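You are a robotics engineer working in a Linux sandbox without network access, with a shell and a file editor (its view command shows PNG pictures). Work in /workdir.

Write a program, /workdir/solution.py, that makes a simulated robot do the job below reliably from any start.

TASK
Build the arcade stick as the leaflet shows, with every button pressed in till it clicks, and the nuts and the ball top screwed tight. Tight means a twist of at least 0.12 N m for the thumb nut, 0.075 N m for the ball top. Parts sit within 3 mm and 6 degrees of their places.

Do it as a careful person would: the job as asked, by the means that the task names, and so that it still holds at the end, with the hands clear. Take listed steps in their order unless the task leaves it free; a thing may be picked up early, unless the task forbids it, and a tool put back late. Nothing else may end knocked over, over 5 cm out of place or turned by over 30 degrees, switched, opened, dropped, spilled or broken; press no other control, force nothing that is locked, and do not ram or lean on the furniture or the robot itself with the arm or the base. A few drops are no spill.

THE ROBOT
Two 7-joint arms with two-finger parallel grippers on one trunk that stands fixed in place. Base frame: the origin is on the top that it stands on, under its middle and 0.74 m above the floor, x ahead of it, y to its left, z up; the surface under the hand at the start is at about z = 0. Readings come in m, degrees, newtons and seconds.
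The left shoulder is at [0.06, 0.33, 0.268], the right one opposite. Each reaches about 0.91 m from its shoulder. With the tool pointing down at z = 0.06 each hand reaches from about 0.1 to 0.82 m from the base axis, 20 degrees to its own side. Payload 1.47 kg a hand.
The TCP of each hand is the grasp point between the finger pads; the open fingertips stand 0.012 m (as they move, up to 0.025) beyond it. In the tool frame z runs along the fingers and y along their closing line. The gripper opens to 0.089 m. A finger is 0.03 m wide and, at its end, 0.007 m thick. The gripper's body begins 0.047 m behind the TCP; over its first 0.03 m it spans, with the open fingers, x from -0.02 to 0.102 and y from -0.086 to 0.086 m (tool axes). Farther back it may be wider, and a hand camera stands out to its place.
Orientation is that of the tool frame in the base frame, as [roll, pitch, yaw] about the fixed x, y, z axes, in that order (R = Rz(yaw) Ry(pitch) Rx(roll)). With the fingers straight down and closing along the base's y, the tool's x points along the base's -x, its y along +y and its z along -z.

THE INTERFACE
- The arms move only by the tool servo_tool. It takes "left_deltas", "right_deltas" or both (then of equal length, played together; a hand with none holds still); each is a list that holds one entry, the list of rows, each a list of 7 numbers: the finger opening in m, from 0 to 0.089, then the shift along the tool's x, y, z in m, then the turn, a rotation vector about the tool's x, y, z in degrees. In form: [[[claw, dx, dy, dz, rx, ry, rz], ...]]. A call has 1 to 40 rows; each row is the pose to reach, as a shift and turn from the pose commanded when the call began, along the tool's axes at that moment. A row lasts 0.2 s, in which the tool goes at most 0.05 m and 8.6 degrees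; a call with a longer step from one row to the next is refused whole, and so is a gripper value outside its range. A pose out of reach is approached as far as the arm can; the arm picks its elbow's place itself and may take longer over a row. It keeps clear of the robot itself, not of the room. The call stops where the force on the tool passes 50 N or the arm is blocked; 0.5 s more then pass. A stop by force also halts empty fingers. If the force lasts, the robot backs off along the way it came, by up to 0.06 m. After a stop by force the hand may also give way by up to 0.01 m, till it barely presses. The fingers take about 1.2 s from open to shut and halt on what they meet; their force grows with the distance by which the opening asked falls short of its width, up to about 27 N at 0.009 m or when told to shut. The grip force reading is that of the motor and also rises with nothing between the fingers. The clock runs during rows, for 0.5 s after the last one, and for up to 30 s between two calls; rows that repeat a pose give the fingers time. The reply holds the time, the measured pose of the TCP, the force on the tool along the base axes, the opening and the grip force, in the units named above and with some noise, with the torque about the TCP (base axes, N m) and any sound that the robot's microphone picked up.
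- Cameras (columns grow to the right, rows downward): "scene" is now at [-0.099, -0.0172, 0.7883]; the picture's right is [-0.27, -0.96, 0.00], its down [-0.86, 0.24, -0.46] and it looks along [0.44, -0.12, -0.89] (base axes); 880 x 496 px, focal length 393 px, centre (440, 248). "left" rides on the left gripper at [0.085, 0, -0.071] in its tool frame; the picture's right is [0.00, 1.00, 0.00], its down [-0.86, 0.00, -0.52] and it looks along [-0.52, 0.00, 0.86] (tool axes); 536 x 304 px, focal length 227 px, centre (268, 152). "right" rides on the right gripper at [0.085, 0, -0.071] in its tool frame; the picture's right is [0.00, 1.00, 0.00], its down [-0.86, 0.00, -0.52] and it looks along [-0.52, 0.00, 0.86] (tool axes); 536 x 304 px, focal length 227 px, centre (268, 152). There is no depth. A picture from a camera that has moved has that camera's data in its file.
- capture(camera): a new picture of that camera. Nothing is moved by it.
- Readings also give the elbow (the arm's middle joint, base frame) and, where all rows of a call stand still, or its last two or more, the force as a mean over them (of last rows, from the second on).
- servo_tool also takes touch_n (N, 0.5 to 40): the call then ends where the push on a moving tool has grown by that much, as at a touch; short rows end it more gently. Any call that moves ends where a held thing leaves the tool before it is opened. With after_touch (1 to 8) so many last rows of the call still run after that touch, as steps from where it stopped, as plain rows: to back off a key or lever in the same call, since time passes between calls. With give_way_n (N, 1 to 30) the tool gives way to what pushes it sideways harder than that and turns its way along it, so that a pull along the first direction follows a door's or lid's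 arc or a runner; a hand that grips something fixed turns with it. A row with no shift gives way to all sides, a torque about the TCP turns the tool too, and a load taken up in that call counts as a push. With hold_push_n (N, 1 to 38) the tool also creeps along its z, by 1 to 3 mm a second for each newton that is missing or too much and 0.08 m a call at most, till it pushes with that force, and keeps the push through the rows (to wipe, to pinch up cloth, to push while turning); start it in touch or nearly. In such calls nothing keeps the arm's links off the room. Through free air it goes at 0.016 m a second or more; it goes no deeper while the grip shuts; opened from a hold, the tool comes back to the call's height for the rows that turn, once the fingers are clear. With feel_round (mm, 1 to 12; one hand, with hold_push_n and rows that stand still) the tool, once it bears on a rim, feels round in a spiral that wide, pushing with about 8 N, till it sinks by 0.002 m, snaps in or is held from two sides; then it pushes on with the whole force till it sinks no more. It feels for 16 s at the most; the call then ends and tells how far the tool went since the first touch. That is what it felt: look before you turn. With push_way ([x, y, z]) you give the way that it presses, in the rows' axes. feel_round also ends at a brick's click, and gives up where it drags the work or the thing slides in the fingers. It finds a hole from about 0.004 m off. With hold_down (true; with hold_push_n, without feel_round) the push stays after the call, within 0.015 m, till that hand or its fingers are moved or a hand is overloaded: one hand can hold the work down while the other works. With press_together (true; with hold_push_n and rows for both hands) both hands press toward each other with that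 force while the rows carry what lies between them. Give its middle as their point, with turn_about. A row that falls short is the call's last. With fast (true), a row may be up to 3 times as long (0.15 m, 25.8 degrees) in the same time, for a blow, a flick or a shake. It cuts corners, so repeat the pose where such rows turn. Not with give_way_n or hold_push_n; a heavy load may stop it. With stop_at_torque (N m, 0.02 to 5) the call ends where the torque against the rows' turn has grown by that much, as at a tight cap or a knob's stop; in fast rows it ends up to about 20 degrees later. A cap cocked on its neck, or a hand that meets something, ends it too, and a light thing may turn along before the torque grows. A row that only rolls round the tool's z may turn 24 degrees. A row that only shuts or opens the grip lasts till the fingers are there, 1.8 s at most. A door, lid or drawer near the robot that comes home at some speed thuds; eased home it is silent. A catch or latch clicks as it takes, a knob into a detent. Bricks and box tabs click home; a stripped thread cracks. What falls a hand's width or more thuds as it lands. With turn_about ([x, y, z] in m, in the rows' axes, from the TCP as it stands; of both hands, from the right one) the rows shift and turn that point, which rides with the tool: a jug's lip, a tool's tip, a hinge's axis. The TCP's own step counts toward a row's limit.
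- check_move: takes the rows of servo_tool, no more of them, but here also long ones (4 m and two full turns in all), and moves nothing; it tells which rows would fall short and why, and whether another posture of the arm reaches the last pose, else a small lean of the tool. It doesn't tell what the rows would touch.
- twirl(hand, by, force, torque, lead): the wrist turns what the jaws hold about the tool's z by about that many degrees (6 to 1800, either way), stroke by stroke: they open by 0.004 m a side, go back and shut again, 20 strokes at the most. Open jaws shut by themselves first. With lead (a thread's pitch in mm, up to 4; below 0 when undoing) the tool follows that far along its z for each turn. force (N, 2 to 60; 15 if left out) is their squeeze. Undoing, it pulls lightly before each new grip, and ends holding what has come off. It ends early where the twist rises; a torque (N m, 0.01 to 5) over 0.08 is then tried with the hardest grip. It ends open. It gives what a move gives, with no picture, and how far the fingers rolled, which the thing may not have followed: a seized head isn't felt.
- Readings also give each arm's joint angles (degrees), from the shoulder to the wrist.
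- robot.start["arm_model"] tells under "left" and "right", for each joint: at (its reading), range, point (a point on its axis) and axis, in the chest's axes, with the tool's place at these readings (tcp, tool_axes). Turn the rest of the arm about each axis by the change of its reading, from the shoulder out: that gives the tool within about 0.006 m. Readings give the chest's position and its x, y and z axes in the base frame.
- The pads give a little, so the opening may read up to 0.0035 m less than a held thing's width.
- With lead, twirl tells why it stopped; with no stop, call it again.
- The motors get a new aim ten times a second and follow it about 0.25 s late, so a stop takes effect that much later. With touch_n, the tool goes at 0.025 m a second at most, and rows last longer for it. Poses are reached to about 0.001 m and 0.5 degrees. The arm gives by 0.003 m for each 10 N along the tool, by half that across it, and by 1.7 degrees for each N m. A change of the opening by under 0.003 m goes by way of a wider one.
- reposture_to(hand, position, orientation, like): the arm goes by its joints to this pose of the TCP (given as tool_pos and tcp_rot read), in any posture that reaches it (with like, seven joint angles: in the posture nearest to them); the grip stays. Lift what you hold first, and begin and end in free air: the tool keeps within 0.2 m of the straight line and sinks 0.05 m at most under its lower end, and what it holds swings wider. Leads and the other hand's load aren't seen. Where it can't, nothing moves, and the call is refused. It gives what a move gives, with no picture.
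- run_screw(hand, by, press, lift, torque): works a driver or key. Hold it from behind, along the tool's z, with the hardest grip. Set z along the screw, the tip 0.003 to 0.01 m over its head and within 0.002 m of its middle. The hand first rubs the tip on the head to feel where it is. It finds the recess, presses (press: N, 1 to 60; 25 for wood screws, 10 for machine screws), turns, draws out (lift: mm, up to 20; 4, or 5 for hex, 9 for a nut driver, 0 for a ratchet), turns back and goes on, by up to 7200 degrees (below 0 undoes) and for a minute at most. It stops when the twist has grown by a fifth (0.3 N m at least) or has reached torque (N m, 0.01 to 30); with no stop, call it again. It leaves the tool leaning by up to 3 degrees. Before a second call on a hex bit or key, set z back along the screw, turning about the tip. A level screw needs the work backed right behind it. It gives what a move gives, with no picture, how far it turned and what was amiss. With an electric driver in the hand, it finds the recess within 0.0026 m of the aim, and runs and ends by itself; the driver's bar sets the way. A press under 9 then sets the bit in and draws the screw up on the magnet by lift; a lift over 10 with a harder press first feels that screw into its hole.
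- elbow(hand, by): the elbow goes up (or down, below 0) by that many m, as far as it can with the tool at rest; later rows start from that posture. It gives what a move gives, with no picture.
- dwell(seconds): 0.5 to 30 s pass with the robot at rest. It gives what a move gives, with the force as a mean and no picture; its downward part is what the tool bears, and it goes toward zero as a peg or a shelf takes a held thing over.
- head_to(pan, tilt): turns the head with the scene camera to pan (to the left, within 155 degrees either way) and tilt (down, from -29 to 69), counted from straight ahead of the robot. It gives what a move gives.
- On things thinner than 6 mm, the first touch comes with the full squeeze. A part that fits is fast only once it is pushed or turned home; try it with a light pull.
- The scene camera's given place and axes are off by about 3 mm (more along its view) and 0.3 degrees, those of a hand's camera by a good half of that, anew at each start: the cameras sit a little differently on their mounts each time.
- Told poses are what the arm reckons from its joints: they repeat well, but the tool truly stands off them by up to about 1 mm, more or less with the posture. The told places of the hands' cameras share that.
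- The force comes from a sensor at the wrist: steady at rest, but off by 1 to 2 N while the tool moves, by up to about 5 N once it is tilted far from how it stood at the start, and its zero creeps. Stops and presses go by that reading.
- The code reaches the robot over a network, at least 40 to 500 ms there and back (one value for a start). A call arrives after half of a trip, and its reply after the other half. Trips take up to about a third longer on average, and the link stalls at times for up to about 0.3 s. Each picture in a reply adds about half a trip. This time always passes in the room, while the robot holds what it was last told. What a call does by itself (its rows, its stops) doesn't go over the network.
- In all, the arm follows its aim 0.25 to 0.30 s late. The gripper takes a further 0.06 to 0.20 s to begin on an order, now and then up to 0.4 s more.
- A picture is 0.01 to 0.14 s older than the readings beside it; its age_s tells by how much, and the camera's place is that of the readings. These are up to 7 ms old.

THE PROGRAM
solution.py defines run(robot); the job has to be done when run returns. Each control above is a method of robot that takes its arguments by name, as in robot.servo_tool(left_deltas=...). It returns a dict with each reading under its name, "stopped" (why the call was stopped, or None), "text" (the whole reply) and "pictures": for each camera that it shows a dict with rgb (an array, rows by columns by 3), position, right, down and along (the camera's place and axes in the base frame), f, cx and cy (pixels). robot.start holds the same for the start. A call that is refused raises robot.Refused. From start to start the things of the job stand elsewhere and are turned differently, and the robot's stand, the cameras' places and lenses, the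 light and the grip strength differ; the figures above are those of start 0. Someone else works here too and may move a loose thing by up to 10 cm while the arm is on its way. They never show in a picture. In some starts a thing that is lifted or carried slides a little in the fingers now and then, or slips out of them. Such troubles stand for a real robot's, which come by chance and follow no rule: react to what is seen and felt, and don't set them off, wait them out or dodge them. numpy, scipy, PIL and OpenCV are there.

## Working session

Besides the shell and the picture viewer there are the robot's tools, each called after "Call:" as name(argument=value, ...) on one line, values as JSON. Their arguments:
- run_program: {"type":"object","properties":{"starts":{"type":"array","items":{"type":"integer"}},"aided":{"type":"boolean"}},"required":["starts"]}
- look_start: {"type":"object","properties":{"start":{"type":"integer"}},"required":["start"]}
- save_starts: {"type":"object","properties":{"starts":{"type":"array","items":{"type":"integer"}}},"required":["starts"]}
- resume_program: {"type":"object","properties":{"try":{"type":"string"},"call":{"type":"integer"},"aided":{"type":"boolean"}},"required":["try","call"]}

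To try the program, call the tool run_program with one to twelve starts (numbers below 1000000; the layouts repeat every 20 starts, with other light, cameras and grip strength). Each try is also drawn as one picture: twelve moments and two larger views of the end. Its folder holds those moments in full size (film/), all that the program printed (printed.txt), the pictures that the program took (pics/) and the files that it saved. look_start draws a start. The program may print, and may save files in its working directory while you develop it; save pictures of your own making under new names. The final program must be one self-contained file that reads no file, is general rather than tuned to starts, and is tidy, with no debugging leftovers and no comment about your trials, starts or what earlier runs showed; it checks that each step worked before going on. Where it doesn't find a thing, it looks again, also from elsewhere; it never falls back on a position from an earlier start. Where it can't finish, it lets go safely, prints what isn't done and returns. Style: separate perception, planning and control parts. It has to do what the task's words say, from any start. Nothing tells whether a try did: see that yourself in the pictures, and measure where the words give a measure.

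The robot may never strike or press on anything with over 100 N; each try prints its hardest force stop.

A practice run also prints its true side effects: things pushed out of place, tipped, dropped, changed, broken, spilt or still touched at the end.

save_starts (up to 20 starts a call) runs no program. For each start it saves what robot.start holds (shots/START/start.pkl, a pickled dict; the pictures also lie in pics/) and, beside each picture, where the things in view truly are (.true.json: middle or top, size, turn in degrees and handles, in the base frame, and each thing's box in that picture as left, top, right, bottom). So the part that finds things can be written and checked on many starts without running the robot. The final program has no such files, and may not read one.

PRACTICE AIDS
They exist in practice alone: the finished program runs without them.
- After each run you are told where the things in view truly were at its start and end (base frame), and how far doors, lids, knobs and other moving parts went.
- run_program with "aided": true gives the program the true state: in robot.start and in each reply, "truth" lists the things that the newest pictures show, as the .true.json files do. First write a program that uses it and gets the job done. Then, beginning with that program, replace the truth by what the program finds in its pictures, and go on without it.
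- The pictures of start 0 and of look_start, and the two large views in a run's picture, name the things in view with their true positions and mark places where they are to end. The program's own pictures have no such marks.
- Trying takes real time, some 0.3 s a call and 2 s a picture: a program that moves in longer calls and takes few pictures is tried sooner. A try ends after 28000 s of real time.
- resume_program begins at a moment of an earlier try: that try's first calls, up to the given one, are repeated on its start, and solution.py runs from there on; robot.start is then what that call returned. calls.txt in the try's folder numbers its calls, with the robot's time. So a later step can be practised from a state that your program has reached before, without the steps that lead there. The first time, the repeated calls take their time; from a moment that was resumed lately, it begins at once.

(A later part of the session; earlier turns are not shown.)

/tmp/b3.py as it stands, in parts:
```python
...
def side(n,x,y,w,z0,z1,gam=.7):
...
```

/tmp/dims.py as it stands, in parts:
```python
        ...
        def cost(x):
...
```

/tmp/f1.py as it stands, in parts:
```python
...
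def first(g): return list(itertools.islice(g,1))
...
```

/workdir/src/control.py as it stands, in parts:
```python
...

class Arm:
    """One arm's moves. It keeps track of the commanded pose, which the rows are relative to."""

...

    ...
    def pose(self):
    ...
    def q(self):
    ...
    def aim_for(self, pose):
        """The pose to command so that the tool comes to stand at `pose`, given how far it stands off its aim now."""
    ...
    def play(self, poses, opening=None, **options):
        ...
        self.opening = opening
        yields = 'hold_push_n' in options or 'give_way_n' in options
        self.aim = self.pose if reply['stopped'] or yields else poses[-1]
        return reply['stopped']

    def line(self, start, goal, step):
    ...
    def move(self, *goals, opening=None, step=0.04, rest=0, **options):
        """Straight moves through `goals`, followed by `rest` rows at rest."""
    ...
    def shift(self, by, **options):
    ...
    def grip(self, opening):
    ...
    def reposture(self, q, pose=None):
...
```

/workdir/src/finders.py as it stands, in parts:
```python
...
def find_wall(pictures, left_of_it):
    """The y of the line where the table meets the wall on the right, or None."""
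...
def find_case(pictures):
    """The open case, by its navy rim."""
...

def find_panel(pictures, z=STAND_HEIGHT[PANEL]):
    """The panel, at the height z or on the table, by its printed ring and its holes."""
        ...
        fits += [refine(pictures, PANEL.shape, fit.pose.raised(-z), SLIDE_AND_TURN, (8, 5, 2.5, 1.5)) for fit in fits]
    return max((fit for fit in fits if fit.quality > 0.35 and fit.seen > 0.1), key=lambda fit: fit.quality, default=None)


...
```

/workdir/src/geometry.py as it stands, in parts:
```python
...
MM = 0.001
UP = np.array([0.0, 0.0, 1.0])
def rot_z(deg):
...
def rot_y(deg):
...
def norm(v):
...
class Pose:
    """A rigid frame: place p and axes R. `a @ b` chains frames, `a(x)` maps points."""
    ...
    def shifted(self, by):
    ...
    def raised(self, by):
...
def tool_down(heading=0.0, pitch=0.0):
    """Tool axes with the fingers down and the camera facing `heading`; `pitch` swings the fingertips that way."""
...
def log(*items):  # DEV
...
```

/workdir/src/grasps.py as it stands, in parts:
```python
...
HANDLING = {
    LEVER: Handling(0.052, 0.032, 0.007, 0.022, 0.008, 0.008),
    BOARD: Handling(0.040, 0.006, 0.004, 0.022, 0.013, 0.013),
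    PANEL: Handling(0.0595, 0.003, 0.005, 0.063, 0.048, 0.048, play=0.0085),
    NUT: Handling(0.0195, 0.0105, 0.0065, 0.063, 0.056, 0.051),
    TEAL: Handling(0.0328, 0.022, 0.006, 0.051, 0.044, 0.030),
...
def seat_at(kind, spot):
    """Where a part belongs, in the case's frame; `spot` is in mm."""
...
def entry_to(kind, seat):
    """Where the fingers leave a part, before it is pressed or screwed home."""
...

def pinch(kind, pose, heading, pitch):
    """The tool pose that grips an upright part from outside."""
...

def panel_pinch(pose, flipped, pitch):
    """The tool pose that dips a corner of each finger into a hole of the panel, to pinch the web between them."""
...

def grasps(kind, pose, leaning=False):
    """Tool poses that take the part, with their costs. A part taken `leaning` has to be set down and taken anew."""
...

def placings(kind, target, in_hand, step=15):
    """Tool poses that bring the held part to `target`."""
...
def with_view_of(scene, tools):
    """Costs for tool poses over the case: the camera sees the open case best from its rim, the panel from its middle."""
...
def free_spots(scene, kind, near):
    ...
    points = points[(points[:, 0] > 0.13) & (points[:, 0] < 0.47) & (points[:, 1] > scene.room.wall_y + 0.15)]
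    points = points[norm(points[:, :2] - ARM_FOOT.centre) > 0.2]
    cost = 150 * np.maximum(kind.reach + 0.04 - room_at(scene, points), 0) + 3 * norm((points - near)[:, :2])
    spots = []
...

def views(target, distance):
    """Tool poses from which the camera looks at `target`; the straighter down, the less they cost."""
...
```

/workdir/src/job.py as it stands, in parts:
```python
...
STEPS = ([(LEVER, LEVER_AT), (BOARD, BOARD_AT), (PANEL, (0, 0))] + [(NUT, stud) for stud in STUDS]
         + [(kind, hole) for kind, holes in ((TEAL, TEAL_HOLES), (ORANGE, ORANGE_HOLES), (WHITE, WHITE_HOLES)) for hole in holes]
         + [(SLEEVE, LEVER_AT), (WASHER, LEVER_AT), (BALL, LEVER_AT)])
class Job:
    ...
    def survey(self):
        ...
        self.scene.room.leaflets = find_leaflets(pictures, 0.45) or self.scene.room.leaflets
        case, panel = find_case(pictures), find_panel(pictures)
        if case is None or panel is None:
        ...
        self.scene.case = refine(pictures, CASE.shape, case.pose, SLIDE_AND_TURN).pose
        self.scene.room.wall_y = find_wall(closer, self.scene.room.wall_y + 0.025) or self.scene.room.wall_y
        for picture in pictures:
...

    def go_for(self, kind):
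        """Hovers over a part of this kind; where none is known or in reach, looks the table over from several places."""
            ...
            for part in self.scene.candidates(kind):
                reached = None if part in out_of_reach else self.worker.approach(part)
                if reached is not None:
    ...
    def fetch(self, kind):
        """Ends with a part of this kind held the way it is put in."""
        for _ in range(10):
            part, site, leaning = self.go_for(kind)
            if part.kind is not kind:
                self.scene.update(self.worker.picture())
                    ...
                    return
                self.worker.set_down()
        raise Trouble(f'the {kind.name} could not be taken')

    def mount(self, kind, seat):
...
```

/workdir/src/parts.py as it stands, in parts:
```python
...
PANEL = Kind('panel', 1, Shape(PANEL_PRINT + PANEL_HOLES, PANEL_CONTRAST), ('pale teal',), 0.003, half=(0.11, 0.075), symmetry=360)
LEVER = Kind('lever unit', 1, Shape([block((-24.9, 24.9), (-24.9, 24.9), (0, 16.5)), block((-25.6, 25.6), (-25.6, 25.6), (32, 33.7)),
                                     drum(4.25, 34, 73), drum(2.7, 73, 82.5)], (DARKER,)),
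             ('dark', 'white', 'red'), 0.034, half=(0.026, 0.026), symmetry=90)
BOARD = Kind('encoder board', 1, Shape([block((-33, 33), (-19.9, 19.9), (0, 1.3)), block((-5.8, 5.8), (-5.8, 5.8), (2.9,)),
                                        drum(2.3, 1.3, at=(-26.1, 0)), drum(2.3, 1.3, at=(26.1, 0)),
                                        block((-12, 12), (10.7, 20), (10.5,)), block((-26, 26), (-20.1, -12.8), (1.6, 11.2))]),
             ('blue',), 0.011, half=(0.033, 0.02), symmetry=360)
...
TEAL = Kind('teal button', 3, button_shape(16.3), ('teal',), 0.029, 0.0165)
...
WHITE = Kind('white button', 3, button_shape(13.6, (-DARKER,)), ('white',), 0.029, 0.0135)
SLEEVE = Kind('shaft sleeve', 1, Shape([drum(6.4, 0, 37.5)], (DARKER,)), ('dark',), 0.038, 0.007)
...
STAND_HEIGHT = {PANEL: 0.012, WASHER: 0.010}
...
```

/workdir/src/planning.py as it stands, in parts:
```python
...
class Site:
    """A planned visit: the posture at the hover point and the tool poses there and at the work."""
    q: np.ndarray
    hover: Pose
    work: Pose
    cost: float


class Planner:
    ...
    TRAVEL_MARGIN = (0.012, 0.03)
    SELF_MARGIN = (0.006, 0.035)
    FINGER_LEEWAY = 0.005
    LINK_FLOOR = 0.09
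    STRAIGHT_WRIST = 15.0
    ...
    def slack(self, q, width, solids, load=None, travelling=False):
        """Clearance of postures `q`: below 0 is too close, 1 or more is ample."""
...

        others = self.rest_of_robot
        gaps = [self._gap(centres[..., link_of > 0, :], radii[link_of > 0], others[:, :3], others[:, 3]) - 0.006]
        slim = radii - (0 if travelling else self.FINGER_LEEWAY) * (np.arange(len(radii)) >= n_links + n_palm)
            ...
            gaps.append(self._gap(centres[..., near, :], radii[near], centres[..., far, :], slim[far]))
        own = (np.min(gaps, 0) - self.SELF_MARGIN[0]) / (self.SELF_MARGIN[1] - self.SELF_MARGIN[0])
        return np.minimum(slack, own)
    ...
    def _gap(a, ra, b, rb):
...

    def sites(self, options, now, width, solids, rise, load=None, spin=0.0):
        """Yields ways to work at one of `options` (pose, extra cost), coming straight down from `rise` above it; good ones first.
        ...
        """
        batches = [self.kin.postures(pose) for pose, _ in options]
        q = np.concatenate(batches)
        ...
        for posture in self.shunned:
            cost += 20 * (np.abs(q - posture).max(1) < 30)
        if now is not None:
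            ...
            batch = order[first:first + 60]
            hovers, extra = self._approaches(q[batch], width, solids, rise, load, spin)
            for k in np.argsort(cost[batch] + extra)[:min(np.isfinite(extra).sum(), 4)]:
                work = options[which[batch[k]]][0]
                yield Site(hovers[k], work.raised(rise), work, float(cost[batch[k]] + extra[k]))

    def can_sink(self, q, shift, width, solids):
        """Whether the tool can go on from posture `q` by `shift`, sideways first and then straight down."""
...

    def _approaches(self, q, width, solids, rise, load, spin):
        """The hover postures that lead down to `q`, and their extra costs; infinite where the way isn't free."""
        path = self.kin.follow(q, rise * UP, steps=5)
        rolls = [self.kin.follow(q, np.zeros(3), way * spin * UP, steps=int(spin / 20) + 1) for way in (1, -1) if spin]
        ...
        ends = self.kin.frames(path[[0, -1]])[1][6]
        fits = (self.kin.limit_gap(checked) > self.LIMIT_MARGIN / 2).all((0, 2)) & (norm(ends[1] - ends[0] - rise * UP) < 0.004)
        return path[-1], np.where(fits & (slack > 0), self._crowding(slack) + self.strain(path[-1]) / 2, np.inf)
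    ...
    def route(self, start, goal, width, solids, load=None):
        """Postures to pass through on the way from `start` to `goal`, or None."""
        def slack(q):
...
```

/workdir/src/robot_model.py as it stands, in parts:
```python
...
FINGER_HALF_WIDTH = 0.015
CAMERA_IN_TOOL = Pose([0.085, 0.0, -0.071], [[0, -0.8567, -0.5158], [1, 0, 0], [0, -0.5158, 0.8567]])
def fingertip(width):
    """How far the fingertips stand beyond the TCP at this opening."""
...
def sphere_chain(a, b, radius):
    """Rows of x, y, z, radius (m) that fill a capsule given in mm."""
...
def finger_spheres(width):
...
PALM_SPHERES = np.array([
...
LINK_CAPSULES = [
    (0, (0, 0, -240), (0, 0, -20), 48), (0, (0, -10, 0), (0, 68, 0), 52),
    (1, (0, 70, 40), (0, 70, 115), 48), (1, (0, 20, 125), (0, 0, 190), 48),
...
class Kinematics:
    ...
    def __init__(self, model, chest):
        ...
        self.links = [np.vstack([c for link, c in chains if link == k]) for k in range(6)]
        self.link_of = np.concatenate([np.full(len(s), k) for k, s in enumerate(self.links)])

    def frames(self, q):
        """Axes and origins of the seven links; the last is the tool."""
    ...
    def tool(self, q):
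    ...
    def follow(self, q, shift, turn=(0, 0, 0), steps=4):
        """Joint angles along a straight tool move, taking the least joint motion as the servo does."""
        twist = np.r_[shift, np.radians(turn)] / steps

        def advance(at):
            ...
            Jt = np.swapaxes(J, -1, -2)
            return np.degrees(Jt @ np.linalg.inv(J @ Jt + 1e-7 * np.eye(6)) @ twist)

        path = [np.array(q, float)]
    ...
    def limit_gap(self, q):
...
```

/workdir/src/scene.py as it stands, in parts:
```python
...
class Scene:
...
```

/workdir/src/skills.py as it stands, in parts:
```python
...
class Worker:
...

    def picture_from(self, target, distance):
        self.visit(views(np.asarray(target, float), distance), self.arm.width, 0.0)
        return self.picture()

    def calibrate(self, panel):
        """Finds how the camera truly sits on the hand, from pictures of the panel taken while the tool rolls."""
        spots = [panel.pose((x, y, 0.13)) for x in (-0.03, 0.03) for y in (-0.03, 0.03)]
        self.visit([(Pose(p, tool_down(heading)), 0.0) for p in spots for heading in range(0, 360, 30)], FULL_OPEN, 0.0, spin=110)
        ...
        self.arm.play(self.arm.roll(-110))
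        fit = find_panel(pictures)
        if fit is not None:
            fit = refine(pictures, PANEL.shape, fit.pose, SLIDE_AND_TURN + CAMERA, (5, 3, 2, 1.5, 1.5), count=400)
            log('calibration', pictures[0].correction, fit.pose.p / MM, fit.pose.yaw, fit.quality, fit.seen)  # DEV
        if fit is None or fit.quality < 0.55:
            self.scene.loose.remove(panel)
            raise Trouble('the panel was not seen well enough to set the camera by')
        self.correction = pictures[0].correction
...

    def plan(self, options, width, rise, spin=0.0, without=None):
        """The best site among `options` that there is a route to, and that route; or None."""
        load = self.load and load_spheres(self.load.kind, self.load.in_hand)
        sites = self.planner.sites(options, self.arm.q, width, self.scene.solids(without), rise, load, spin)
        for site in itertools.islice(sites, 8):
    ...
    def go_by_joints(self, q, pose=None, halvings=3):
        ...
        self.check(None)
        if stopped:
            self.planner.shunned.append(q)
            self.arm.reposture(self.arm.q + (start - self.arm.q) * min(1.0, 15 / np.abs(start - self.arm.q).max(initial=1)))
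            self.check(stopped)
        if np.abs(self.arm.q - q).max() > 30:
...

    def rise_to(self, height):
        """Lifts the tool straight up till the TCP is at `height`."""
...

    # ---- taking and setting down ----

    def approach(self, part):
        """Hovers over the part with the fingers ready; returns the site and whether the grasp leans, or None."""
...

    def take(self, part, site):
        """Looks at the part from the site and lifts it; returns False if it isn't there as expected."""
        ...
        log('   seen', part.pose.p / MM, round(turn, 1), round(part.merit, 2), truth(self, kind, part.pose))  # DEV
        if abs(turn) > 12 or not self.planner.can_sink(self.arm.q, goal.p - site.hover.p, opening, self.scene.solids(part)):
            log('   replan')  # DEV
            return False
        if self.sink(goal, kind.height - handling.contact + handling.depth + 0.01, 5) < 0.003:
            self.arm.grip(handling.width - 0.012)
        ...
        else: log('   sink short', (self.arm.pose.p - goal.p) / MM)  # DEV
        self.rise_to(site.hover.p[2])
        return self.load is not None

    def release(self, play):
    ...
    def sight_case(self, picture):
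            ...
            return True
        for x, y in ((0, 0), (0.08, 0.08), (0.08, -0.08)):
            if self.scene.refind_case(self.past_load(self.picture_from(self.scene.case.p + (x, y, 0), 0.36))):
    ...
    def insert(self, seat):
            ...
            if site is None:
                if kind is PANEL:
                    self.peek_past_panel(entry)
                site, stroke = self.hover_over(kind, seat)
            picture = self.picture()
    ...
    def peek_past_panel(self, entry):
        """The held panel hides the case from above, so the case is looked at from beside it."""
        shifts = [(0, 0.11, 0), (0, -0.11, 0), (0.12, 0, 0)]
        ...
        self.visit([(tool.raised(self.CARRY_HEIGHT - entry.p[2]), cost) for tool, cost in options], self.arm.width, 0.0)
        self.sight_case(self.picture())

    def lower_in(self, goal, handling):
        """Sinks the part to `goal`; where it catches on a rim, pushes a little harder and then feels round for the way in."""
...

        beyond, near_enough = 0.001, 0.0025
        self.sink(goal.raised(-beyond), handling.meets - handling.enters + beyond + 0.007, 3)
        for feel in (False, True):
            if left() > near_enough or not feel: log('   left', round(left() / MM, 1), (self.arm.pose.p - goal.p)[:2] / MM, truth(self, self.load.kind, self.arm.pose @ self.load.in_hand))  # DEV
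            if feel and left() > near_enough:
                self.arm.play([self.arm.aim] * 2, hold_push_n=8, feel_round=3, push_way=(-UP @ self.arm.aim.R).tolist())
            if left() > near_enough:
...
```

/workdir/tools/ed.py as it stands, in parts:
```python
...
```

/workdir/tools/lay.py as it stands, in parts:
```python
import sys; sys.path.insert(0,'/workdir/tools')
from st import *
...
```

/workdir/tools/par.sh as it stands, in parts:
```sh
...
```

```bash
cd /workdir && cat > /tmp/e.py <<'E'
import sys; sys.path.insert(0,'/workdir/tools')
from ed import edit
edit('robot_model.py',[
("        twist = np.r_[shift, np.radians(turn)] / steps\n","        twist = np.concatenate(np.broadcast_arrays(shift, np.radians(turn)), -1)[..., None] / steps\n"),
("@ twist)\n","@ twist)[..., 0]\n"),
("        self.link_of = np.concatenate([np.full(len(s), k) for k, s in enumerate(self.links)])\n",
 "        self.link_of = np.concatenate([np.full(len(s), k) for k, s in enumerate(self.links)])\n        self.foot_guard = np.r_[self.shoulder + (0.014, 0, -0.208), 0.048]\n"),
])
edit('planning.py',[
("    SELF_MARGIN = (0.006, 0.035)\n    FINGER_LEEWAY = 0.005\n","    SELF_MARGIN = (0.022, 0.034)\n"),
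(("        others = self.rest_of_robot\n","        own = (np.min"),'''        others = np.vstack([self.rest_of_robot, self.kin.foot_guard])
        gaps = [self._gap(centres[..., link_of > 0, :], radii[link_of > 0], others[:, :3], others[:, 3])]
        for near, far in ((link_of <= 1, link_of >= 4), (link_of == 1, link_of == 3), (link_of == 2, link_of >= 5), (link_of == 3, link_of == 6)):
            gaps.append(self._gap(centres[..., near, :], radii[near], centres[..., far, :], radii[far]))
'''),
('''    work: Pose
    cost: float
''','''    work: Pose
    way_up: np.ndarray
    cost: float
'''),
('"""A planned visit: the posture at the hover point and the tool poses there and at the work."""','"""A planned visit: the posture at the hover point, the tool poses there and at the work, and the line between them."""'),
(("    def sites(self","        batches = "),'''    def sites(self, options, now, width, solids, rise, load=None, spin=0.0, slanted=False):
        """Yields ways to work at one of `options` (pose, extra cost), coming down from `rise` above it; good ones first.

        With `spin`, the tool must also be free to roll that many degrees to either side.
        With `slanted`, it comes down on a line that leans half as much as the tool.
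        """
        ways_up = np.array([UP - slanted * pose.R[:, 2] for pose, _ in options])
        ways_up /= ways_up[:, 2:]
'''),
("self._approaches(q[batch], width, solids, rise, load, spin)","self._approaches(q[batch], width, solids, rise * ways_up[which[batch]], load, spin)"),
('''                work = options[which[batch[k]]][0]
                yield Site(hovers[k], work.raised(rise), work, float(cost[batch[k]] + extra[k]))''',
'''                work, way_up = options[which[batch[k]]][0], ways_up[which[batch[k]]]
                yield Site(hovers[k], work.shifted(rise * way_up), work, way_up, float(cost[batch[k]] + extra[k]))'''),
(("    def can_sink","    def _approaches"),'''    def can_sink(self, q, shift, way_up, width, solids):
        """Whether the tool can go on from posture `q` by `shift`, sideways first and then down."""
        down = shift[2] * way_up
        above = self.kin.follow(q, shift - down, steps=1)[-1]
        return self.slack(self.kin.follow(above, down, steps=5), width, solids).min() > -0.15

'''),
("self.kin.follow(q, rise * UP, steps=5)","self.kin.follow(q, rise, steps=5)"),
("ends[1] - ends[0] - rise * UP","ends[1] - ends[0] - rise"),
])
E
python3 /tmp/e.py
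cat > tools/reach.py <<'E'
import sys; sys.path.insert(0,'/workdir/tools')
from lay import *
def best(P,options,q0,width,solids,rise,load=None,spin=0,slanted=False):
    for site in itertools.islice(P.sites(options,q0,width,solids,rise,load,spin,slanted),8):
        if P.route(q0,site.q,width,P.scene.solids(),load) is not None: return site
def show(a): return f"{a and round(a.cost,1)}{'f' if a and a.q[5]<15 else ''}{'b' if a and abs(a.q[1])>62 else ''}"
def layout(l,limit=7.0):
    run=RUNS[l]; p=get(run,after_survey(run)); P=planner(p); sc=p.scene; sc.room.wall_y=round(sc.case.p[1],2)-0.414
    q0=next(P.sites([(Pose(sc.case.p+(0.04,0.03,.17),tool_down(h)),0) for h in (150,180,210)],None,.04,[],0)).q
    out=[]; seats=[]
    for kind,spot in STEPS:
        own=[x for x in sc.candidates(kind) if x.kind is kind]; h=HANDLING[kind]; seat=seat_at(kind,spot)
        if own:
            part=own[0]; w=h.width+h.play
            a=best(P,grasps(kind,part.pose,False),q0,w,sc.solids(part),.095)
            if a is None or a.cost>limit:
                b=best(P,grasps(kind,part.pose,True),q0,w,sc.solids(part),.095,slanted=True) if kind is not PANEL else None
                if a is None and b is None and kind is not PANEL: b=best(P,grasps(kind,part.pose,True),q0,h.width+.007,sc.solids(part),.095,slanted=True); out.append('NARROW')
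                out.append(f"{kind.name[:6]}{(part.pose.p[:2]*1000).round().astype(int).tolist()} {show(a)}/{show(b)}")
            sc.take(part)
        entry=sc.case@entry_to(kind,seat); tools=[t for t,_ in grasps(kind,entry)]
        r=[best(P,with_view_of(sc,tools),q0,h.width+(.009 if kind in THREADS else .002),sc.solids(),.13-h.enters,None,st/2) for st in ((280,160) if kind in THREADS else (0,))]
        if min(x.cost if x else 99 for x in r)>limit: seats.append(f"{kind.name[:3]}{tuple(map(int,spot))} "+'/'.join(map(show,r)))
        sc.mounted.append((kind,seat))
    print(l,'; '.join(out),'|| SEATS','; '.join(seats),flush=True)
if __name__=='__main__':
    for l in eval(sys.argv[1]): 
        if l in RUNS: layout(l)
E
time tools/par.sh reach.py
```

```text
0 encode[476, 233] None/5.4; thumb [72, -152] 15.8fb/9.8; teal b[218, -305] 10.0f/2.7; teal b[116, -216] None/3.9; orange[282, -450] None/4.4 || SEATS enc(40, 30) 7.3; pan(0, 0) 8.2b; thu(98, -63) None/11.1f; dus(-58, -6) 7.0
1 thumb [124, -189] 10.2f/2.5; teal b[176, -433] 10.8f/2.9; teal b[324, -525] 9.0/3.1; orange[148, -542] None/4.3; white [104, -425] None/8.0; white [224, -345] 10.0f/2.1 || SEATS enc(40, 30) 7.2; thu(98, -63) None/10.5f; ora(78, -32) 14.9f; dus(-58, -6) 7.1
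2 thumb [407, -724] 8.3/3.2; orange[200, -723] 7.2/2.9; white [138, -483] 10.0f/2.6; white [153, -272] None/11.4 || SEATS lev(-58, -6) 7.2b; enc(40, 30) 7.3; thu(-98, -63) None/11.0f; ora(2, -36) 11.2f; ora(40, -28) 9.2b; sha(-58, -6) 8.7b; dus(-58, -6) 11.9b
3 thumb [17, -507] 10.0f/2.8; teal b[211, -750] None/3.9; orange[99, -469] 10.0f/3.1 || SEATS lev(-58, -6) 7.2b; enc(40, 30) 7.3; thu(-98, -63) None/11.0f; ora(2, -36) 11.2f; ora(40, -28) 9.0b; sha(-58, -6) 8.5b; dus(-58, -6) 11.9b
4 encode[400, 24] None/2.8; orange[343, -646] None/4.1 || SEATS enc(40, 30) 7.7; thu(98, -63) None/10.7f; ora(2, -36) 11.0f; ora(40, -28) 13.4f; ora(78, -32) 14.5f; dus(-58, -6) 7.6
5 teal b[161, -473] 10.0f/2.7; orange[287, -657] None/5.2 || SEATS enc(40, 30) 7.7; thu(98, -63) None/10.7f; ora(2, -36) 11.0f; ora(40, -28) 13.4f; ora(78, -32) 14.5f; dus(-58, -6) 7.6
6 teal b[140, -463] 9.9f/2.4; white [227, -739] None/3.2 || SEATS enc(40, 30) 7.3; thu(-98, -63) None/11.0f; ora(2, -36) 11.2f; ora(40, -28) 8.9b; sha(-58, -6) 8.3b; dus(-58, -6) 11.7b
7 thumb [169, -524] 9.8/3.7; teal b[161, -379] None/3.3; orange[90, -222] None/3.1; orange[235, -347] 10.0f/2.1; white [150, -189] 10.1f/4.2; white [37, -178] 12.3f/3.0 || SEATS enc(40, 30) 7.2; thu(98, -63) None/10.5f; ora(78, -32) 14.9f; dus(-58, -6) 7.1
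8 thumb [98, -168] 12.2f/2.2; thumb [232, -534] None/3.7; orange[67, -517] None/6.1; white [178, -420] 10.0f/3.1; white [307, -552] None/3.6 || SEATS enc(40, 30) 7.2; thu(98, -63) None/10.5f; ora(78, -32) 14.9f; dus(-58, -6) 7.1
10 teal b[398, -750] None/4.2 || SEATS lev(-58, -6) 7.0b; enc(40, 30) 7.3; thu(-98, -63) None/11.0f; ora(2, -36) 11.2f; ora(40, -28) 9.0b; sha(-58, -6) 8.5b; dus(-58, -6) 11.9b
11 orange[42, -514] 10.0f/2.8 || SEATS lev(-58, -6) 7.9b; enc(40, 30) 7.1; thu(-98, -63) None/11.2f; ora(2, -36) 11.0f; ora(40, -28) 8.6b; sha(-58, -6) 8.5b; dus(-58, -6) 11.8b
12 teal b[137, -177] 10.1f/2.4; teal b[378, -472] 8.6/2.7; teal b[218, -488] None/4.0; orange[206, -333] 10.0f/3.1; white [140, -491] None/5.7 || SEATS enc(40, 30) 7.2; thu(98, -63) None/10.7f; ora(78, -32) 7.2; dus(-58, -6) 7.1
13 teal b[106, -506] 10.0f/3.0; orange[98, -442] None/3.6 || SEATS enc(40, 30) 7.7; thu(98, -63) None/10.7f; ora(2, -36) 11.0f; ora(40, -28) 13.4f; ora(78, -32) 14.5f; dus(-58, -6) 7.6
14 thumb [217, -436] None/6.4; teal b[268, -325] 10.0f/2.6; teal b[152, -121] 10.1f/4.8; orange[41, -142] 15.6f/7.6; white [96, -111] 10.0f/6.6 || SEATS enc(40, 30) 7.3; pan(0, 0) 8.8b; thu(98, -63) None/11.1f; dus(-58, -6) 7.0
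15 teal b[446, -747] None/4.2; orange[223, -727] None/2.9; white [24, -485] 9.9f/3.1; NARROW; shaft [154, -316] None/None || SEATS enc(40, 30) 7.4; thu(-98, -63) None/11.0f; ora(2, -36) 11.2f; ora(40, -28) 9.1b; sha(-58, -6) 8.6b; dus(-58, -6) 11.9b
16 teal b[430, -628] None/3.3; teal b[327, -661] None/5.2; orange[140, -175] 10.4f/2.4; orange[242, -621] 7.4/3.4; white [58, -634] None/4.1; shaft [199, -453] 10.0f/2.4 || SEATS enc(40, 30) 7.8; thu(98, -63) None/10.7f; ora(2, -36) 11.0f; ora(40, -28) 13.4f; ora(78, -32) 14.5f; dus(-58, -6) 7.6
17 teal b[331, -533] None/3.1; orange[94, -178] 10.7f/2.3; orange[188, -353] 20.1f/3.3; white [247, -390] 10.0f/2.3 || SEATS enc(40, 30) 7.2; thu(98, -63) None/10.5f; ora(78, -32) 14.9f; dus(-58, -6) 7.1
18 thumb [133, -187] 10.5f/2.4; thumb [106, -517] 10.0f/2.9; teal b[40, -639] None/4.9; white [428, -630] None/3.3; white [256, -629] None/2.9 || SEATS enc(40, 30) 7.6; thu(98, -63) None/10.7f; ora(2, -36) 11.0f; ora(40, -28) 13.5f; ora(78, -32) 14.6f; dus(-58, -6) 7.5
19 thumb [416, -446] None/5.0; teal b[267, -425] 10.3/3.4; NARROW; teal b[83, -412] None/None; orange[195, -337] 14.9f/3.8; orange[102, -69] None/6.3; orange[19, -167] 14.1fb/3.3; NARROW; white [139, -285] None/None; ball t[240, -241] 10.0f/2.3 || SEATS enc(40, 30) 7.3; pan(0, 0) 9.2b; thu(98, -63) None/11.1f; dus(-58, -6) 7.0
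real	3m22.707s
user	6m21.340s
sys	0m11.405s
```

```bash
cd /workdir && cat > /tmp/a.py <<'E'
import sys; sys.path.insert(0,'/workdir/tools')
from lay import *
p=get('028_start76',66); P=planner(p); K=P.kin
base=np.array([.06,-.33,0])
D=[(-30,180,58,[(0.02, (84.9)), (0.03, (100.5)), (0.04, (104.4)), (0.05, (104.4)), (0.06, (104.4)), (0.07, (104.4)), (0.09, (103.1)), (0.11, (94.0)), (0.13, (94.0)), (0.15, (92.7)), (0.17, (90.1))]),
(-30,180,35,[(0.01, (79.7)), (0.02, (86.2)), (0.03, (92.7)), (0.05, (101.8)), (0.07, (101.8)), (0.11, (91.4)), (0.15, (91.4))]),
(-30,0,-48,[(0.01, (84.9)), (0.02, (86.2)), (0.03, (95.3)), (0.05, (104.4)), (0.07, (104.4)), (0.11, (92.7)), (0.15, (92.7))]),
(-30,150,48,[(0.02, (92.7)), (0.03, (104.4)), (0.07, (113.5))]),
(-80,180,48,[(0.02, (74.5)), (0.03, (84.9)), (0.07, (94.0)), (0.13, (90.1))]),
(30,180,48,[(0.02, (84.9)), (0.03, (95.3)), (0.07, (104.4)), (0.13, (91.4))])]
F=finger_spheres(.047); L0=sphere_chain((0,0,28),(0,0,248),48); L0[:,:3]+=base
for az,dh,pitch,res in D:
    d=rot_z(az)@np.array([1.,0,0]); R=tool_down(az+dh,pitch); o=[]
    for z,r in res:
        c=Pose(base+(r+.6)*MM*d+z*UP,R)(F[:,:3])
        g=lambda S:(norm(c[:,None]-S[:,:3])-F[:,3:]-S[:,3]).min()*1000
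        o.append((z,round(g(L0)),round(g(K.foot_guard[None]))))
    print(az,dh,pitch,o)
print(L0, K.shoulder)
E
python3 /tmp/a.py; python3 - <<'E'
import sys; sys.path.insert(0,'/workdir/tools')
from lay import *
from mont import mont
fs=[]
for l in (15,19):
    r=RUNS[l]; S=sorted(states(r))
    c=[get(r,n) for n in S[:8]]
    c=sorted(c,key=lambda p:norm(p.eye[:2]-(.14,-.33)))[:2]; fs+=[p.file for p in c]
mont(fs,'/workdir/view/m.png',2,1.3)
E
```

```text
-30 180 58 [(0.02, 17, 16), (0.03, 31, 24), (0.04, 36, 24), (0.05, 38, 22), (0.06, 36, 21), (0.07, 35, 22), (0.09, 36, 26), (0.11, 26, 28), (0.13, 27, 39), (0.15, 25, 50), (0.17, 22, 63)]
-30 180 35 [(0.01, 19, 25), (0.02, 22, 23), (0.03, 26, 23), (0.05, 35, 23), (0.07, 35, 21), (0.11, 26, 23), (0.15, 27, 51)]
-30 0 -48 [(0.01, 21, 25), (0.02, 19, 20), (0.03, 27, 21), (0.05, 37, 23), (0.07, 36, 22), (0.11, 25, 26), (0.15, 26, 52)]
-30 150 48 [(0.02, 11, 17), (0.03, 22, 20), (0.07, 31, 21)]
-80 180 48 [(0.02, 9, 17), (0.03, 17, 19), (0.07, 26, 20), (0.13, 23, 43)]
30 180 48 [(0.02, 18, 19), (0.03, 27, 21), (0.07, 36, 22), (0.13, 24, 38)]
[[ 0.06 -0.33  0.03  0.05]
 [ 0.06 -0.33  0.07  0.05]
 [ 0.06 -0.33  0.12  0.05]
 [ 0.06 -0.33  0.16  0.05]
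 [ 0.06 -0.33  0.2   0.05]
 [ 0.06 -0.33  0.25  0.05]] [ 0.06 -0.33  0.27]
```

View /workdir/view/m.png

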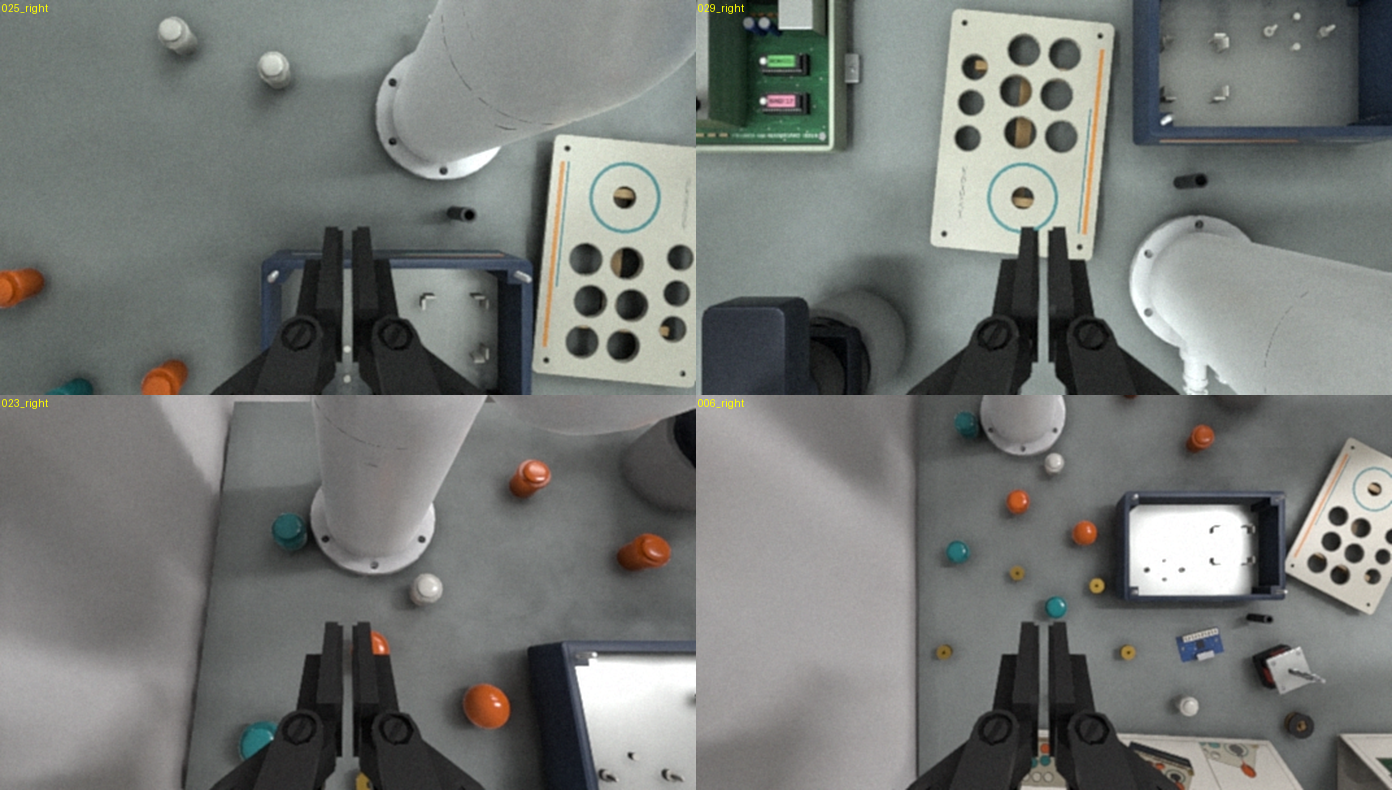

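```bash
cd /workdir && cat > /tmp/e.py <<'E'
import sys; sys.path.insert(0,'/workdir/tools')
from ed import edit
edit('robot_model.py',[("(0, (0, 0, -240), (0, 0, -20), 48)","(0, (0, 0, -180), (0, 0, -20), 52)"),
("(0.014, 0, -0.208), 0.048]","(0.014, 0, -0.208), 0.049]")])
E
python3 /tmp/e.py; cat > /tmp/a.py <<'E'
import sys; sys.path.insert(0,'/workdir/tools')
from lay import *
def pinch2(kind,pose,heading,pitch,side,depth):
    h,R=HANDLING[kind],tool_down(heading,pitch)
    tool=Pose(pose.raised(h.contact).p-R@(np.sign(pitch)*side,0,fingertip(h.width)-depth),R)
    lowest=tool((np.sign(pitch)*FINGER_HALF_WIDTH,0,fingertip(h.width)))[2]
    return tool.raised(max(.0015-lowest,0))
for l,kind,at in ((15,SLEEVE,(.154,-.316)),(19,TEAL,(.083,-.412)),(19,WHITE,(.139,-.285)),(2,WHITE,(.153,-.272)),(1,WHITE,(.104,-.425))):
    run=RUNS[l]; p=get(run,after_survey(run)); P=planner(p); sc=p.scene; sc.room.wall_y=round(sc.case.p[1],2)-0.414
    part=min(sc.loose,key=lambda x:norm(x.pose.p[:2]-at))
    for k,spot in STEPS:
        if k is kind: break
        own=[x for x in sc.candidates(k) if x.kind is k]
        if own: sc.take(own[0])
        sc.mounted.append((k,seat_at(k,spot)))
    h=HANDLING[kind]; S=sc.solids(part); res=[]
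    F=np.vstack([PALM_SPHERES,finger_spheres(h.width+.008)]); G=np.vstack([sphere_chain((60,-330,88),(60,-330,248),52),P.kin.foot_guard])
    for heading in range(0,360,10):
      for pitch in (-68,-58,-48,-35,-20,20,35,48,58):
        for side in (.007,0,-.007):
            t=pinch2(kind,part.pose,heading,pitch,side,.005); c=t(F[:,:3])
            g=(norm(c[:,None]-G[:,:3])-F[:,3:]-G[:,3]).min()
            if g<.018: continue
            Q=P.kin.postures(t,8); Q=Q[(P.kin.limit_gap(Q)>P.LIMIT_MARGIN).all(1)]
            if len(Q):
                s=P.slack(Q,h.width+.008,S); res.append((round(float(s.max()),2),round(g*1000),heading,pitch,side))
    print(l,kind.name,sorted(res)[::-1][:9])
E
python3 /tmp/a.py
```

```text
15 shaft sleeve [(0.22, 27, 200, 20, -0.007), (0.16, 27, 190, 20, -0.007), (0.09, 26, 210, 20, -0.007), (0.06, 24, 220, 20, -0.007), (-0.01, 22, 230, 20, -0.007), (-0.02, 22, 150, 20, -0.007), (-0.08, 24, 160, 20, -0.007), (-0.14, 20, 190, 20, 0), (-0.15, 20, 200, 20, 0)]
19 teal button [(-2.42, 18, 150, 35, -0.007), (-3.53, 19, 150, 48, -0.007), (-3.55, 21, 140, 35, -0.007), (-3.57, 19, 330, -48, -0.007), (-4.21, 18, 150, 58, -0.007), (-4.25, 18, 330, -58, -0.007), (-4.52, 24, 130, 35, -0.007), (-4.64, 21, 50, 35, -0.007), (-4.74, 18, 330, -68, -0.007)]
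19 white button [(0.28, 25, 30, -48, 0), (0.24, 25, 10, -48, -0.007), (0.16, 32, 30, -48, -0.007), (0.16, 28, 20, -48, -0.007), (0.14, 25, 190, 35, -0.007), (0.13, 24, 210, 20, -0.007), (0.12, 23, 220, 20, -0.007), (0.12, 23, 200, 20, -0.007), (0.08, 23, 190, 20, -0.007)]
2 white button [(0.94, 34, 90, -48, -0.007), (0.88, 33, 100, -48, -0.007), (0.78, 31, 90, -35, -0.007), (0.7, 30, 100, -35, -0.007), (0.63, 31, 80, -48, 0), (0.63, 30, 270, 20, -0.007), (0.63, 30, 90, -48, 0), (0.58, 30, 80, -35, -0.007), (0.57, 36, 80, -48, -0.007)]
1 white button [(1.01, 36, 340, -48, -0.007), (1.0, 34, 350, -48, -0.007), (0.85, 32, 330, -48, 0), (0.77, 38, 330, -48, -0.007), (0.77, 34, 140, 35, 0), (0.77, 32, 150, 35, 0), (0.74, 35, 90, 20, -0.007), (0.72, 31, 340, -48, 0), (0.7, 36, 110, 20, -0.007)]
```

```bash
cd /workdir && cat > /tmp/e.py <<'E'
import sys; sys.path.insert(0,'/workdir/tools')
from ed import edit
edit('planning.py',[("cost += 20 * (np.abs(q - posture).max(1) < 30)","cost += 20 * (np.abs(q - posture)[:, :6].max(1) < 20)")])
edit('grasps.py',[
(("def pinch(","def panel_pinch"),'''def pinch(kind, pose, heading, pitch, inset=0.007):
    """The tool pose that grips an upright part from outside; leaning fingers hold it `inset` below their middle line."""
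    handling, R = HANDLING[kind], tool_down(heading, pitch)
    depth = min(handling.depth, 0.005) if pitch else handling.depth
    tool = Pose(pose.raised(handling.contact).p - R @ (np.sign(pitch) * inset, 0, fingertip(handling.width) - depth), R)
    lowest = tool((np.sign(pitch) * FINGER_HALF_WIDTH, 0, fingertip(handling.width)))[2]
    return tool.raised(max(0.0015 - lowest, 0))


'''),
(("def grasps(","def placings"),'''def grasps(kind, pose, leaning=False, inset=0.007):
    """Tool poses that take the part, with their costs. A part taken `leaning` has to be set down and taken anew."""
    if kind is PANEL:
        return [(panel_pinch(pose, flipped, pitch), abs(pitch - 42) / 4 + flipped) for flipped in (0, 1) for pitch in (42, 36, 48)]
    headings = pose.yaw + np.arange(0, 360, {LEVER: 90, BOARD: 180}.get(kind, 15))
    pitches = (-58, -48, -35, -20, 20, 35, 48) if leaning else (0,)
    return [(pinch(kind, pose, heading, pitch, inset), abs(pitch) / 15 + (pitch < 0)) for heading in headings for pitch in pitches]


'''),
("    points = points[norm(points[:, :2] - ARM_FOOT.centre) > 0.2]\n","    points = points[norm(points[:, :2] - ARM_FOOT.centre) > 0.26]\n"),
(("def views(",""),'''def views(target, distance, aside=(0,)):
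    """Tool poses from which the camera sees `target`, by one of the angles `aside` off its middle; the straighter down, the cheaper."""
    options = []
    for heading, pitch, angle in itertools.product(range(0, 360, 30), (-46, -31, -15, 0), aside):
        R = tool_down(heading, pitch)
        camera = Pose(R=R) @ CAMERA_IN_TOOL
        cost = abs(pitch + 31) / 10 + 3 * abs(np.sin(np.radians(heading)))
        options.append((Pose(target - distance * camera.R @ rot_y(angle)[:, 2] - camera.p, R), cost))
    return options
'''),
])
edit('finders.py',[
("def find_panel(pictures, z=STAND_HEIGHT[PANEL]):","def find_panel(pictures, z=STAND_HEIGHT[PANEL], least=0.35):"),
("if fit.quality > 0.35 and fit.seen > 0.1)","if fit.quality > least and fit.seen > 0.1)"),
])
edit('control.py',[
("""        yields = 'hold_push_n' in options or 'give_way_n' in options
        self.aim = self.pose if reply['stopped'] or yields else poses[-1]
        return reply['stopped']
""","""        short = 'out of reach' in reply['text'] and norm(self.pose.p - poses[-1].p) > 0.002
        stopped = reply['stopped'] or ('the place is out of reach' if short else None)
        self.aim = self.pose if stopped or 'hold_push_n' in options else poses[-1]
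        return stopped
"""),
])
edit('skills.py',[
("    def picture_from(self, target, distance):\n        self.visit(views(np.asarray(target, float), distance), self.arm.width, 0.0)",
 "    def picture_from(self, target, distance):\n        aside = (-38, 38) if self.load and self.load.kind is PANEL else (0,)\n        self.visit(views(np.asarray(target, float), distance, aside), self.arm.width, 0.0)"),
("        spots = [panel.pose((x, y, 0.13))","        spots = [panel((x, y, 0.13))"),
("        fit = find_panel(pictures)\n","        fit = find_panel(pictures, least=0.15)\n"),
("(5, 3, 2, 1.5, 1.5), count=400)","(8, 5, 3, 2, 1.5, 1.5), count=400)"),
("            self.scene.loose.remove(panel)\n",""),
("    def plan(self, options, width, rise, spin=0.0, without=None):","    def plan(self, options, width, rise, spin=0.0, without=None, slanted=False):"),
("self.scene.solids(without), rise, load, spin)","self.scene.solids(without), rise, load, spin, slanted)"),
("""        if stopped:
            self.planner.shunned.append(q)
            self.arm.reposture(self.arm.q + (start - self.arm.q) * min(1.0, 15 / np.abs(start - self.arm.q).max(initial=1)))
""","""        if stopped:
            self.planner.shunned.append(q)
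            self.arm.reposture(self.arm.q + (start - self.arm.q) * min(1.0, 15 / np.abs(start - self.arm.q).max(initial=1)))
"""),
("""        if stopped:
            raise Trouble(f'the arm was stopped: {stopped}')
""","""        if stopped:
            self.planner.shunned.append(self.arm.q)
            raise Trouble(f'the arm was stopped: {stopped}')
"""),
(("    def rise_to(","    # ---- taking"),'''    def rise_to(self, height, way_up=UP):
        """Lifts the tool till the TCP is at `height`."""
        if height > self.arm.aim.p[2]:
            self.check(self.arm.shift((height - self.arm.aim.p[2]) * way_up, step=0.025))

    def sink(self, goal, free, touch, way_up=UP):
        """Goes over `goal`, then down: briskly till `free` above it, and on by feel. Returns the height that is left."""
        height = self.arm.aim.p[2] - goal.p[2]
        free = min(free, height)
        self.check(self.arm.move(goal.shifted(height * way_up), goal.shifted(free * way_up), step=0.02))
        aim = self.arm.aim_for(goal)
        stopped = self.arm.move(aim.shifted(max(free - 0.002, 0) * way_up), aim, step=0.004, touch_n=touch)
        left = self.arm.pose.p[2] - goal.p[2]
        self.check(stopped if stopped == OUT_OF_REACH and left > 0.0035 else None)
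        return left

'''),
(("    def approach(","    def take("),'''    def approach(self, part, reluctance):
        """Hovers over the part with the fingers ready; returns the site and whether the grasp leans, or None.

        A leaning grasp costs `reluctance` more, and one with hardly any room more still.
        """
        handling = HANDLING[part.kind]
        manners = [(False, 0.0, handling.play, 0), (True, 0.007, handling.play, reluctance), (True, -0.007, 0.008, reluctance + 5)]
        plans = []
        for leaning, inset, play, extra in manners[:1 if part.kind is PANEL else None]:
            if all(cost > extra + 2 for cost, *_ in plans):
                options = grasps(part.kind, part.pose, leaning, inset)
                plan = self.plan(options, handling.width + play, self.PICK_RISE, without=part, slanted=leaning)
                plans += [(plan[0].cost + extra, plan, leaning, play)] if plan else []
        if not plans:
            return None
        _, plan, leaning, play = min(plans, key=lambda entry: entry[0])
        site = self.travel(*plan)
        self.arm.grip(handling.width + play)
        log(' approach', part.kind.name, part.pose.p / MM, 'leaning' * leaning, round(site.cost, 1), play)  # DEV
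        return site, leaning

'''),
("goal.p - site.hover.p, opening, self.scene.solids(part))","goal.p - site.hover.p, site.way_up, opening, self.scene.solids(part))"),
("handling.depth + 0.01, 5) < 0.003:","handling.depth + 0.01, 5, site.way_up) < 0.003:"),
("""        self.rise_to(site.hover.p[2])
        return self.load is not None
""","""        self.rise_to(site.hover.p[2], site.way_up)
        return self.load is not None
"""),
("            if feel and left() > near_enough:\n","            if feel and left() > on_a_rim:\n"),
("        beyond, near_enough = 0.001, 0.0025\n","        beyond, near_enough, on_a_rim = 0.001, 0.0028, 0.0045\n"),
("""        self.sight_case(self.picture())

""","""        return self.sight_case(self.picture())

"""),
("""                if kind is PANEL:
                    self.peek_past_panel(entry)
""","""                if kind is PANEL and not self.peek_past_panel(entry):
                    continue
"""),
('''so the case is looked at from beside it."""''','''so the case is sighted from beside it."""'''),
("""        for x, y in ((0, 0), (0.08, 0.08), (0.08, -0.08)):""","""        for x, y in ((0, 0), (0.05, 0.07), (0.05, -0.07)):"""),
])
edit('control.py',[("class Arm:\n","OUT_OF_REACH = 'the place is out of reach'\n\n\nclass Arm:\n"),("('the place is out of reach' if short else None)","(OUT_OF_REACH if short else None)")])
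edit('job.py',[
(("        case, panel = find_case(pictures)","        self.scene.room.wall_y = find_wall(closer"),'''        self.scene.case, self.scene.loose = None, []
        panel = find_panel(pictures, least=0.2)
        if panel is None:
            raise Trouble('the panel was not found')
        self.worker.calibrate(panel.pose)
        for picture in pictures:
            picture.correct(self.worker.correction)
        case = find_case(pictures)
        if case is None:
            raise Trouble('the case was not found')
        self.scene.case = case.pose
'''),
("    def go_for(self, kind):","    def go_for(self, kind, reluctance):"),
("self.worker.approach(part)","self.worker.approach(part, reluctance)"),
("""        for _ in range(10):
            part, site, leaning = self.go_for(kind)
""","""        reluctance = 3
        for _ in range(10):
            part, site, leaning = self.go_for(kind, reluctance)
"""),
("                self.worker.set_down()\n        raise","                self.worker.set_down()\n                reluctance = 20\n        raise"),
])
E
python3 /tmp/e.py && sed -i 's/b=best(P,grasps(kind,part.pose,True),q0,h.width+.007/b=best(P,grasps(kind,part.pose,True,-.007),q0,h.width+.008/' tools/reach.py && sed -i 's/^        entry=sc.case/        if not SEATS: sc.mounted.append((kind,seat)); continue\n        entry=sc.case/; s/^def show/SEATS=False\ndef show/' tools/reach.py && OMP_NUM_THREADS=1 python3 tools/reach.py '[15,19,2]'
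```

```text
15 teal b[446, -747] None/4.2; orange[223, -727] None/2.9; white [24, -485] 9.9f/3.1; NARROW; shaft [154, -316] None/15.9b || SEATS 
19 thumb [416, -446] None/5.0; teal b[267, -425] 10.3/3.4; NARROW; teal b[83, -412] None/None; orange[195, -337] 14.9f/3.8; orange[102, -69] None/6.3; orange[19, -167] 14.0f/3.3; NARROW; white [139, -285] None/13.9; ball t[240, -241] 10.0f/2.3 || SEATS 
2 thumb [407, -724] 8.3/3.2; orange[200, -723] 7.2/2.9; white [138, -483] 10.0f/2.6; white [153, -272] None/12.2b || SEATS 
```

```bash
cd /workdir && grep STEP runs/023_start45/log.txt | awk '{printf "%s %s; ", $2, $NF}'; echo; sed -n '/STEP thumb nut \[-98  63\]/,/STEP thumb nut \[98 63\]/p' runs/023_start45/log.txt | cut -c1-150; awk '{t=$2; d=t-p; p=t; s[$4]+=d; n[$4]++} END{for(k in s) print k,n[k],s[k]}' runs/023_start45/calls.txt; sed -n 95,125p runs/023_start45/calls.txt
```

```text
lever 58.8; encoder 94.7; panel 122.9; thumb 155.6; thumb 270.3; thumb 391.3; thumb 521.6; teal 657.3; teal 693.5; teal 738.8; orange 772.5; orange 812.1; orange 856.9; white 929.5; white 974.9; white 1009.7; shaft 1042.6; dust 1076.6; ball 1104.7; 
STEP thumb nut [-98  63] 91 155.6
 approach thumb nut [ 490.2  -356.27    0.  ]  1.0
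  picture 95 160.4 [ 490.7 -356.2  123.5] [  -8.    2.    4.  134.    0.   45. -138.]
   seen [ 490.56 -355.48    0.  ] 0.0 0.93 1.0 TRUE [491, -354, 8] yaw -51.0 tilt 0 z [0.0, 0.016]
   grip 0.0196 [-0.06  0.58 -0.7 ]
 hover thumb nut 4.3 280.0
  picture 102 174.0 [ 329.6 -183.9  157.6] [ 16. -28.  12. 155.   7.  52.  23.]
      held0 [ 0.74 -0.91  0.  ] 0.88 slid [ 0.33 -0.95 -0.39] 0.9
   held [0.74 0.91 0.  ] [ 329.89 -184.4   129.8 ] -135.0 lean 1.1 0.88 0.62 TRUE [330, -184, 138] yaw 173.0 tilt 1 z [0.13, 0.146]
   case [ 265.19 -281.15] -90.35 0.76 0.78
     # 104 servo_tool 178.1 ['stopped in row 5 touch'] [-1.1  0.3 -0.5]
   left 5.6 [0.2  0.24] TRUE [328, -183, 70] yaw 173.0 tilt 1 z [0.062, 0.078]
   left 5.6 [0.2  0.24] TRUE [328, -183, 70] yaw 173.0 tilt 1 z [0.062, 0.078]
     # 105 servo_tool 180.0 ['stopped in row 4 touch'] [-0.5  1.3 -1.3]
   left -0.5 [0.2  0.84] TRUE [328, -182, 64] yaw 172.0 tilt 0 z [0.056, 0.072]
   left -0.5 [0.2  0.84] TRUE [328, -182, 64] yaw 172.0 tilt 0 z [0.056, 0.072]
   left -0.5 [0.2  0.84] TRUE [328, -182, 64] yaw 172.0 tilt 0 z [0.056, 0.072]
     # 124 servo_tool 245.8 ['stopped in row 14 (right hand): the torque grew by the amount asked'] [-0.5  0.7  0.4]
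   strokes 8 -0.5 TRUE [329, -183, 59] yaw 163.0 tilt 0 z [0.051, 0.067]
     # 126 twirl 264.6 ['fingers rolled: 47.0', 'strokes: 2', 'stopped: the twist at the wrist rose to the torque asked for'] [ 0.   0.4 -0.1]
  picture 130 268.6 [ 329.3 -182.5  123.3] [ 20. -23.   9. 158.   5.  45.  -9.]
   case [ 265.77 -281.14] -90.58 0.72 0.47
   sits thumb nut [-0.3   0.77] 0.83 1.0 colour 0.87
STEP thumb nut [98 63] 131 270.3
twirl 5 68.9
reposture_to 88 214.5
capture 74 19
dwell 74 94.1
servo_tool 370 785.3
95 160.7 s capture
96 163.0 s servo_tool
97 165.0 s servo_tool
98 166.4 s servo_tool
99 168.1 s servo_tool
100 172.7 s reposture_to
101 174.0 s dwell
102 174.3 s capture
103 176.3 s servo_tool
104 178.1 s servo_tool
105 180.0 s servo_tool
106 181.2 s servo_tool
107 182.5 s servo_tool
108 183.7 s servo_tool
109 186.1 s servo_tool
110 190.5 s servo_tool
111 194.2 s servo_tool
112 198.2 s servo_tool
113 202.2 s servo_tool
114 206.2 s servo_tool
115 209.9 s servo_tool
116 214.3 s servo_tool
117 217.9 s servo_tool
118 222.3 s servo_tool
119 225.9 s servo_tool
120 229.6 s servo_tool
121 233.2 s servo_tool
122 237.6 s servo_tool
123 241.2 s servo_tool
124 245.8 s servo_tool
125 248.8 s servo_tool
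```

```bash
cd /workdir && python3 tools/build.py dev
```

```text
1998 lines
```

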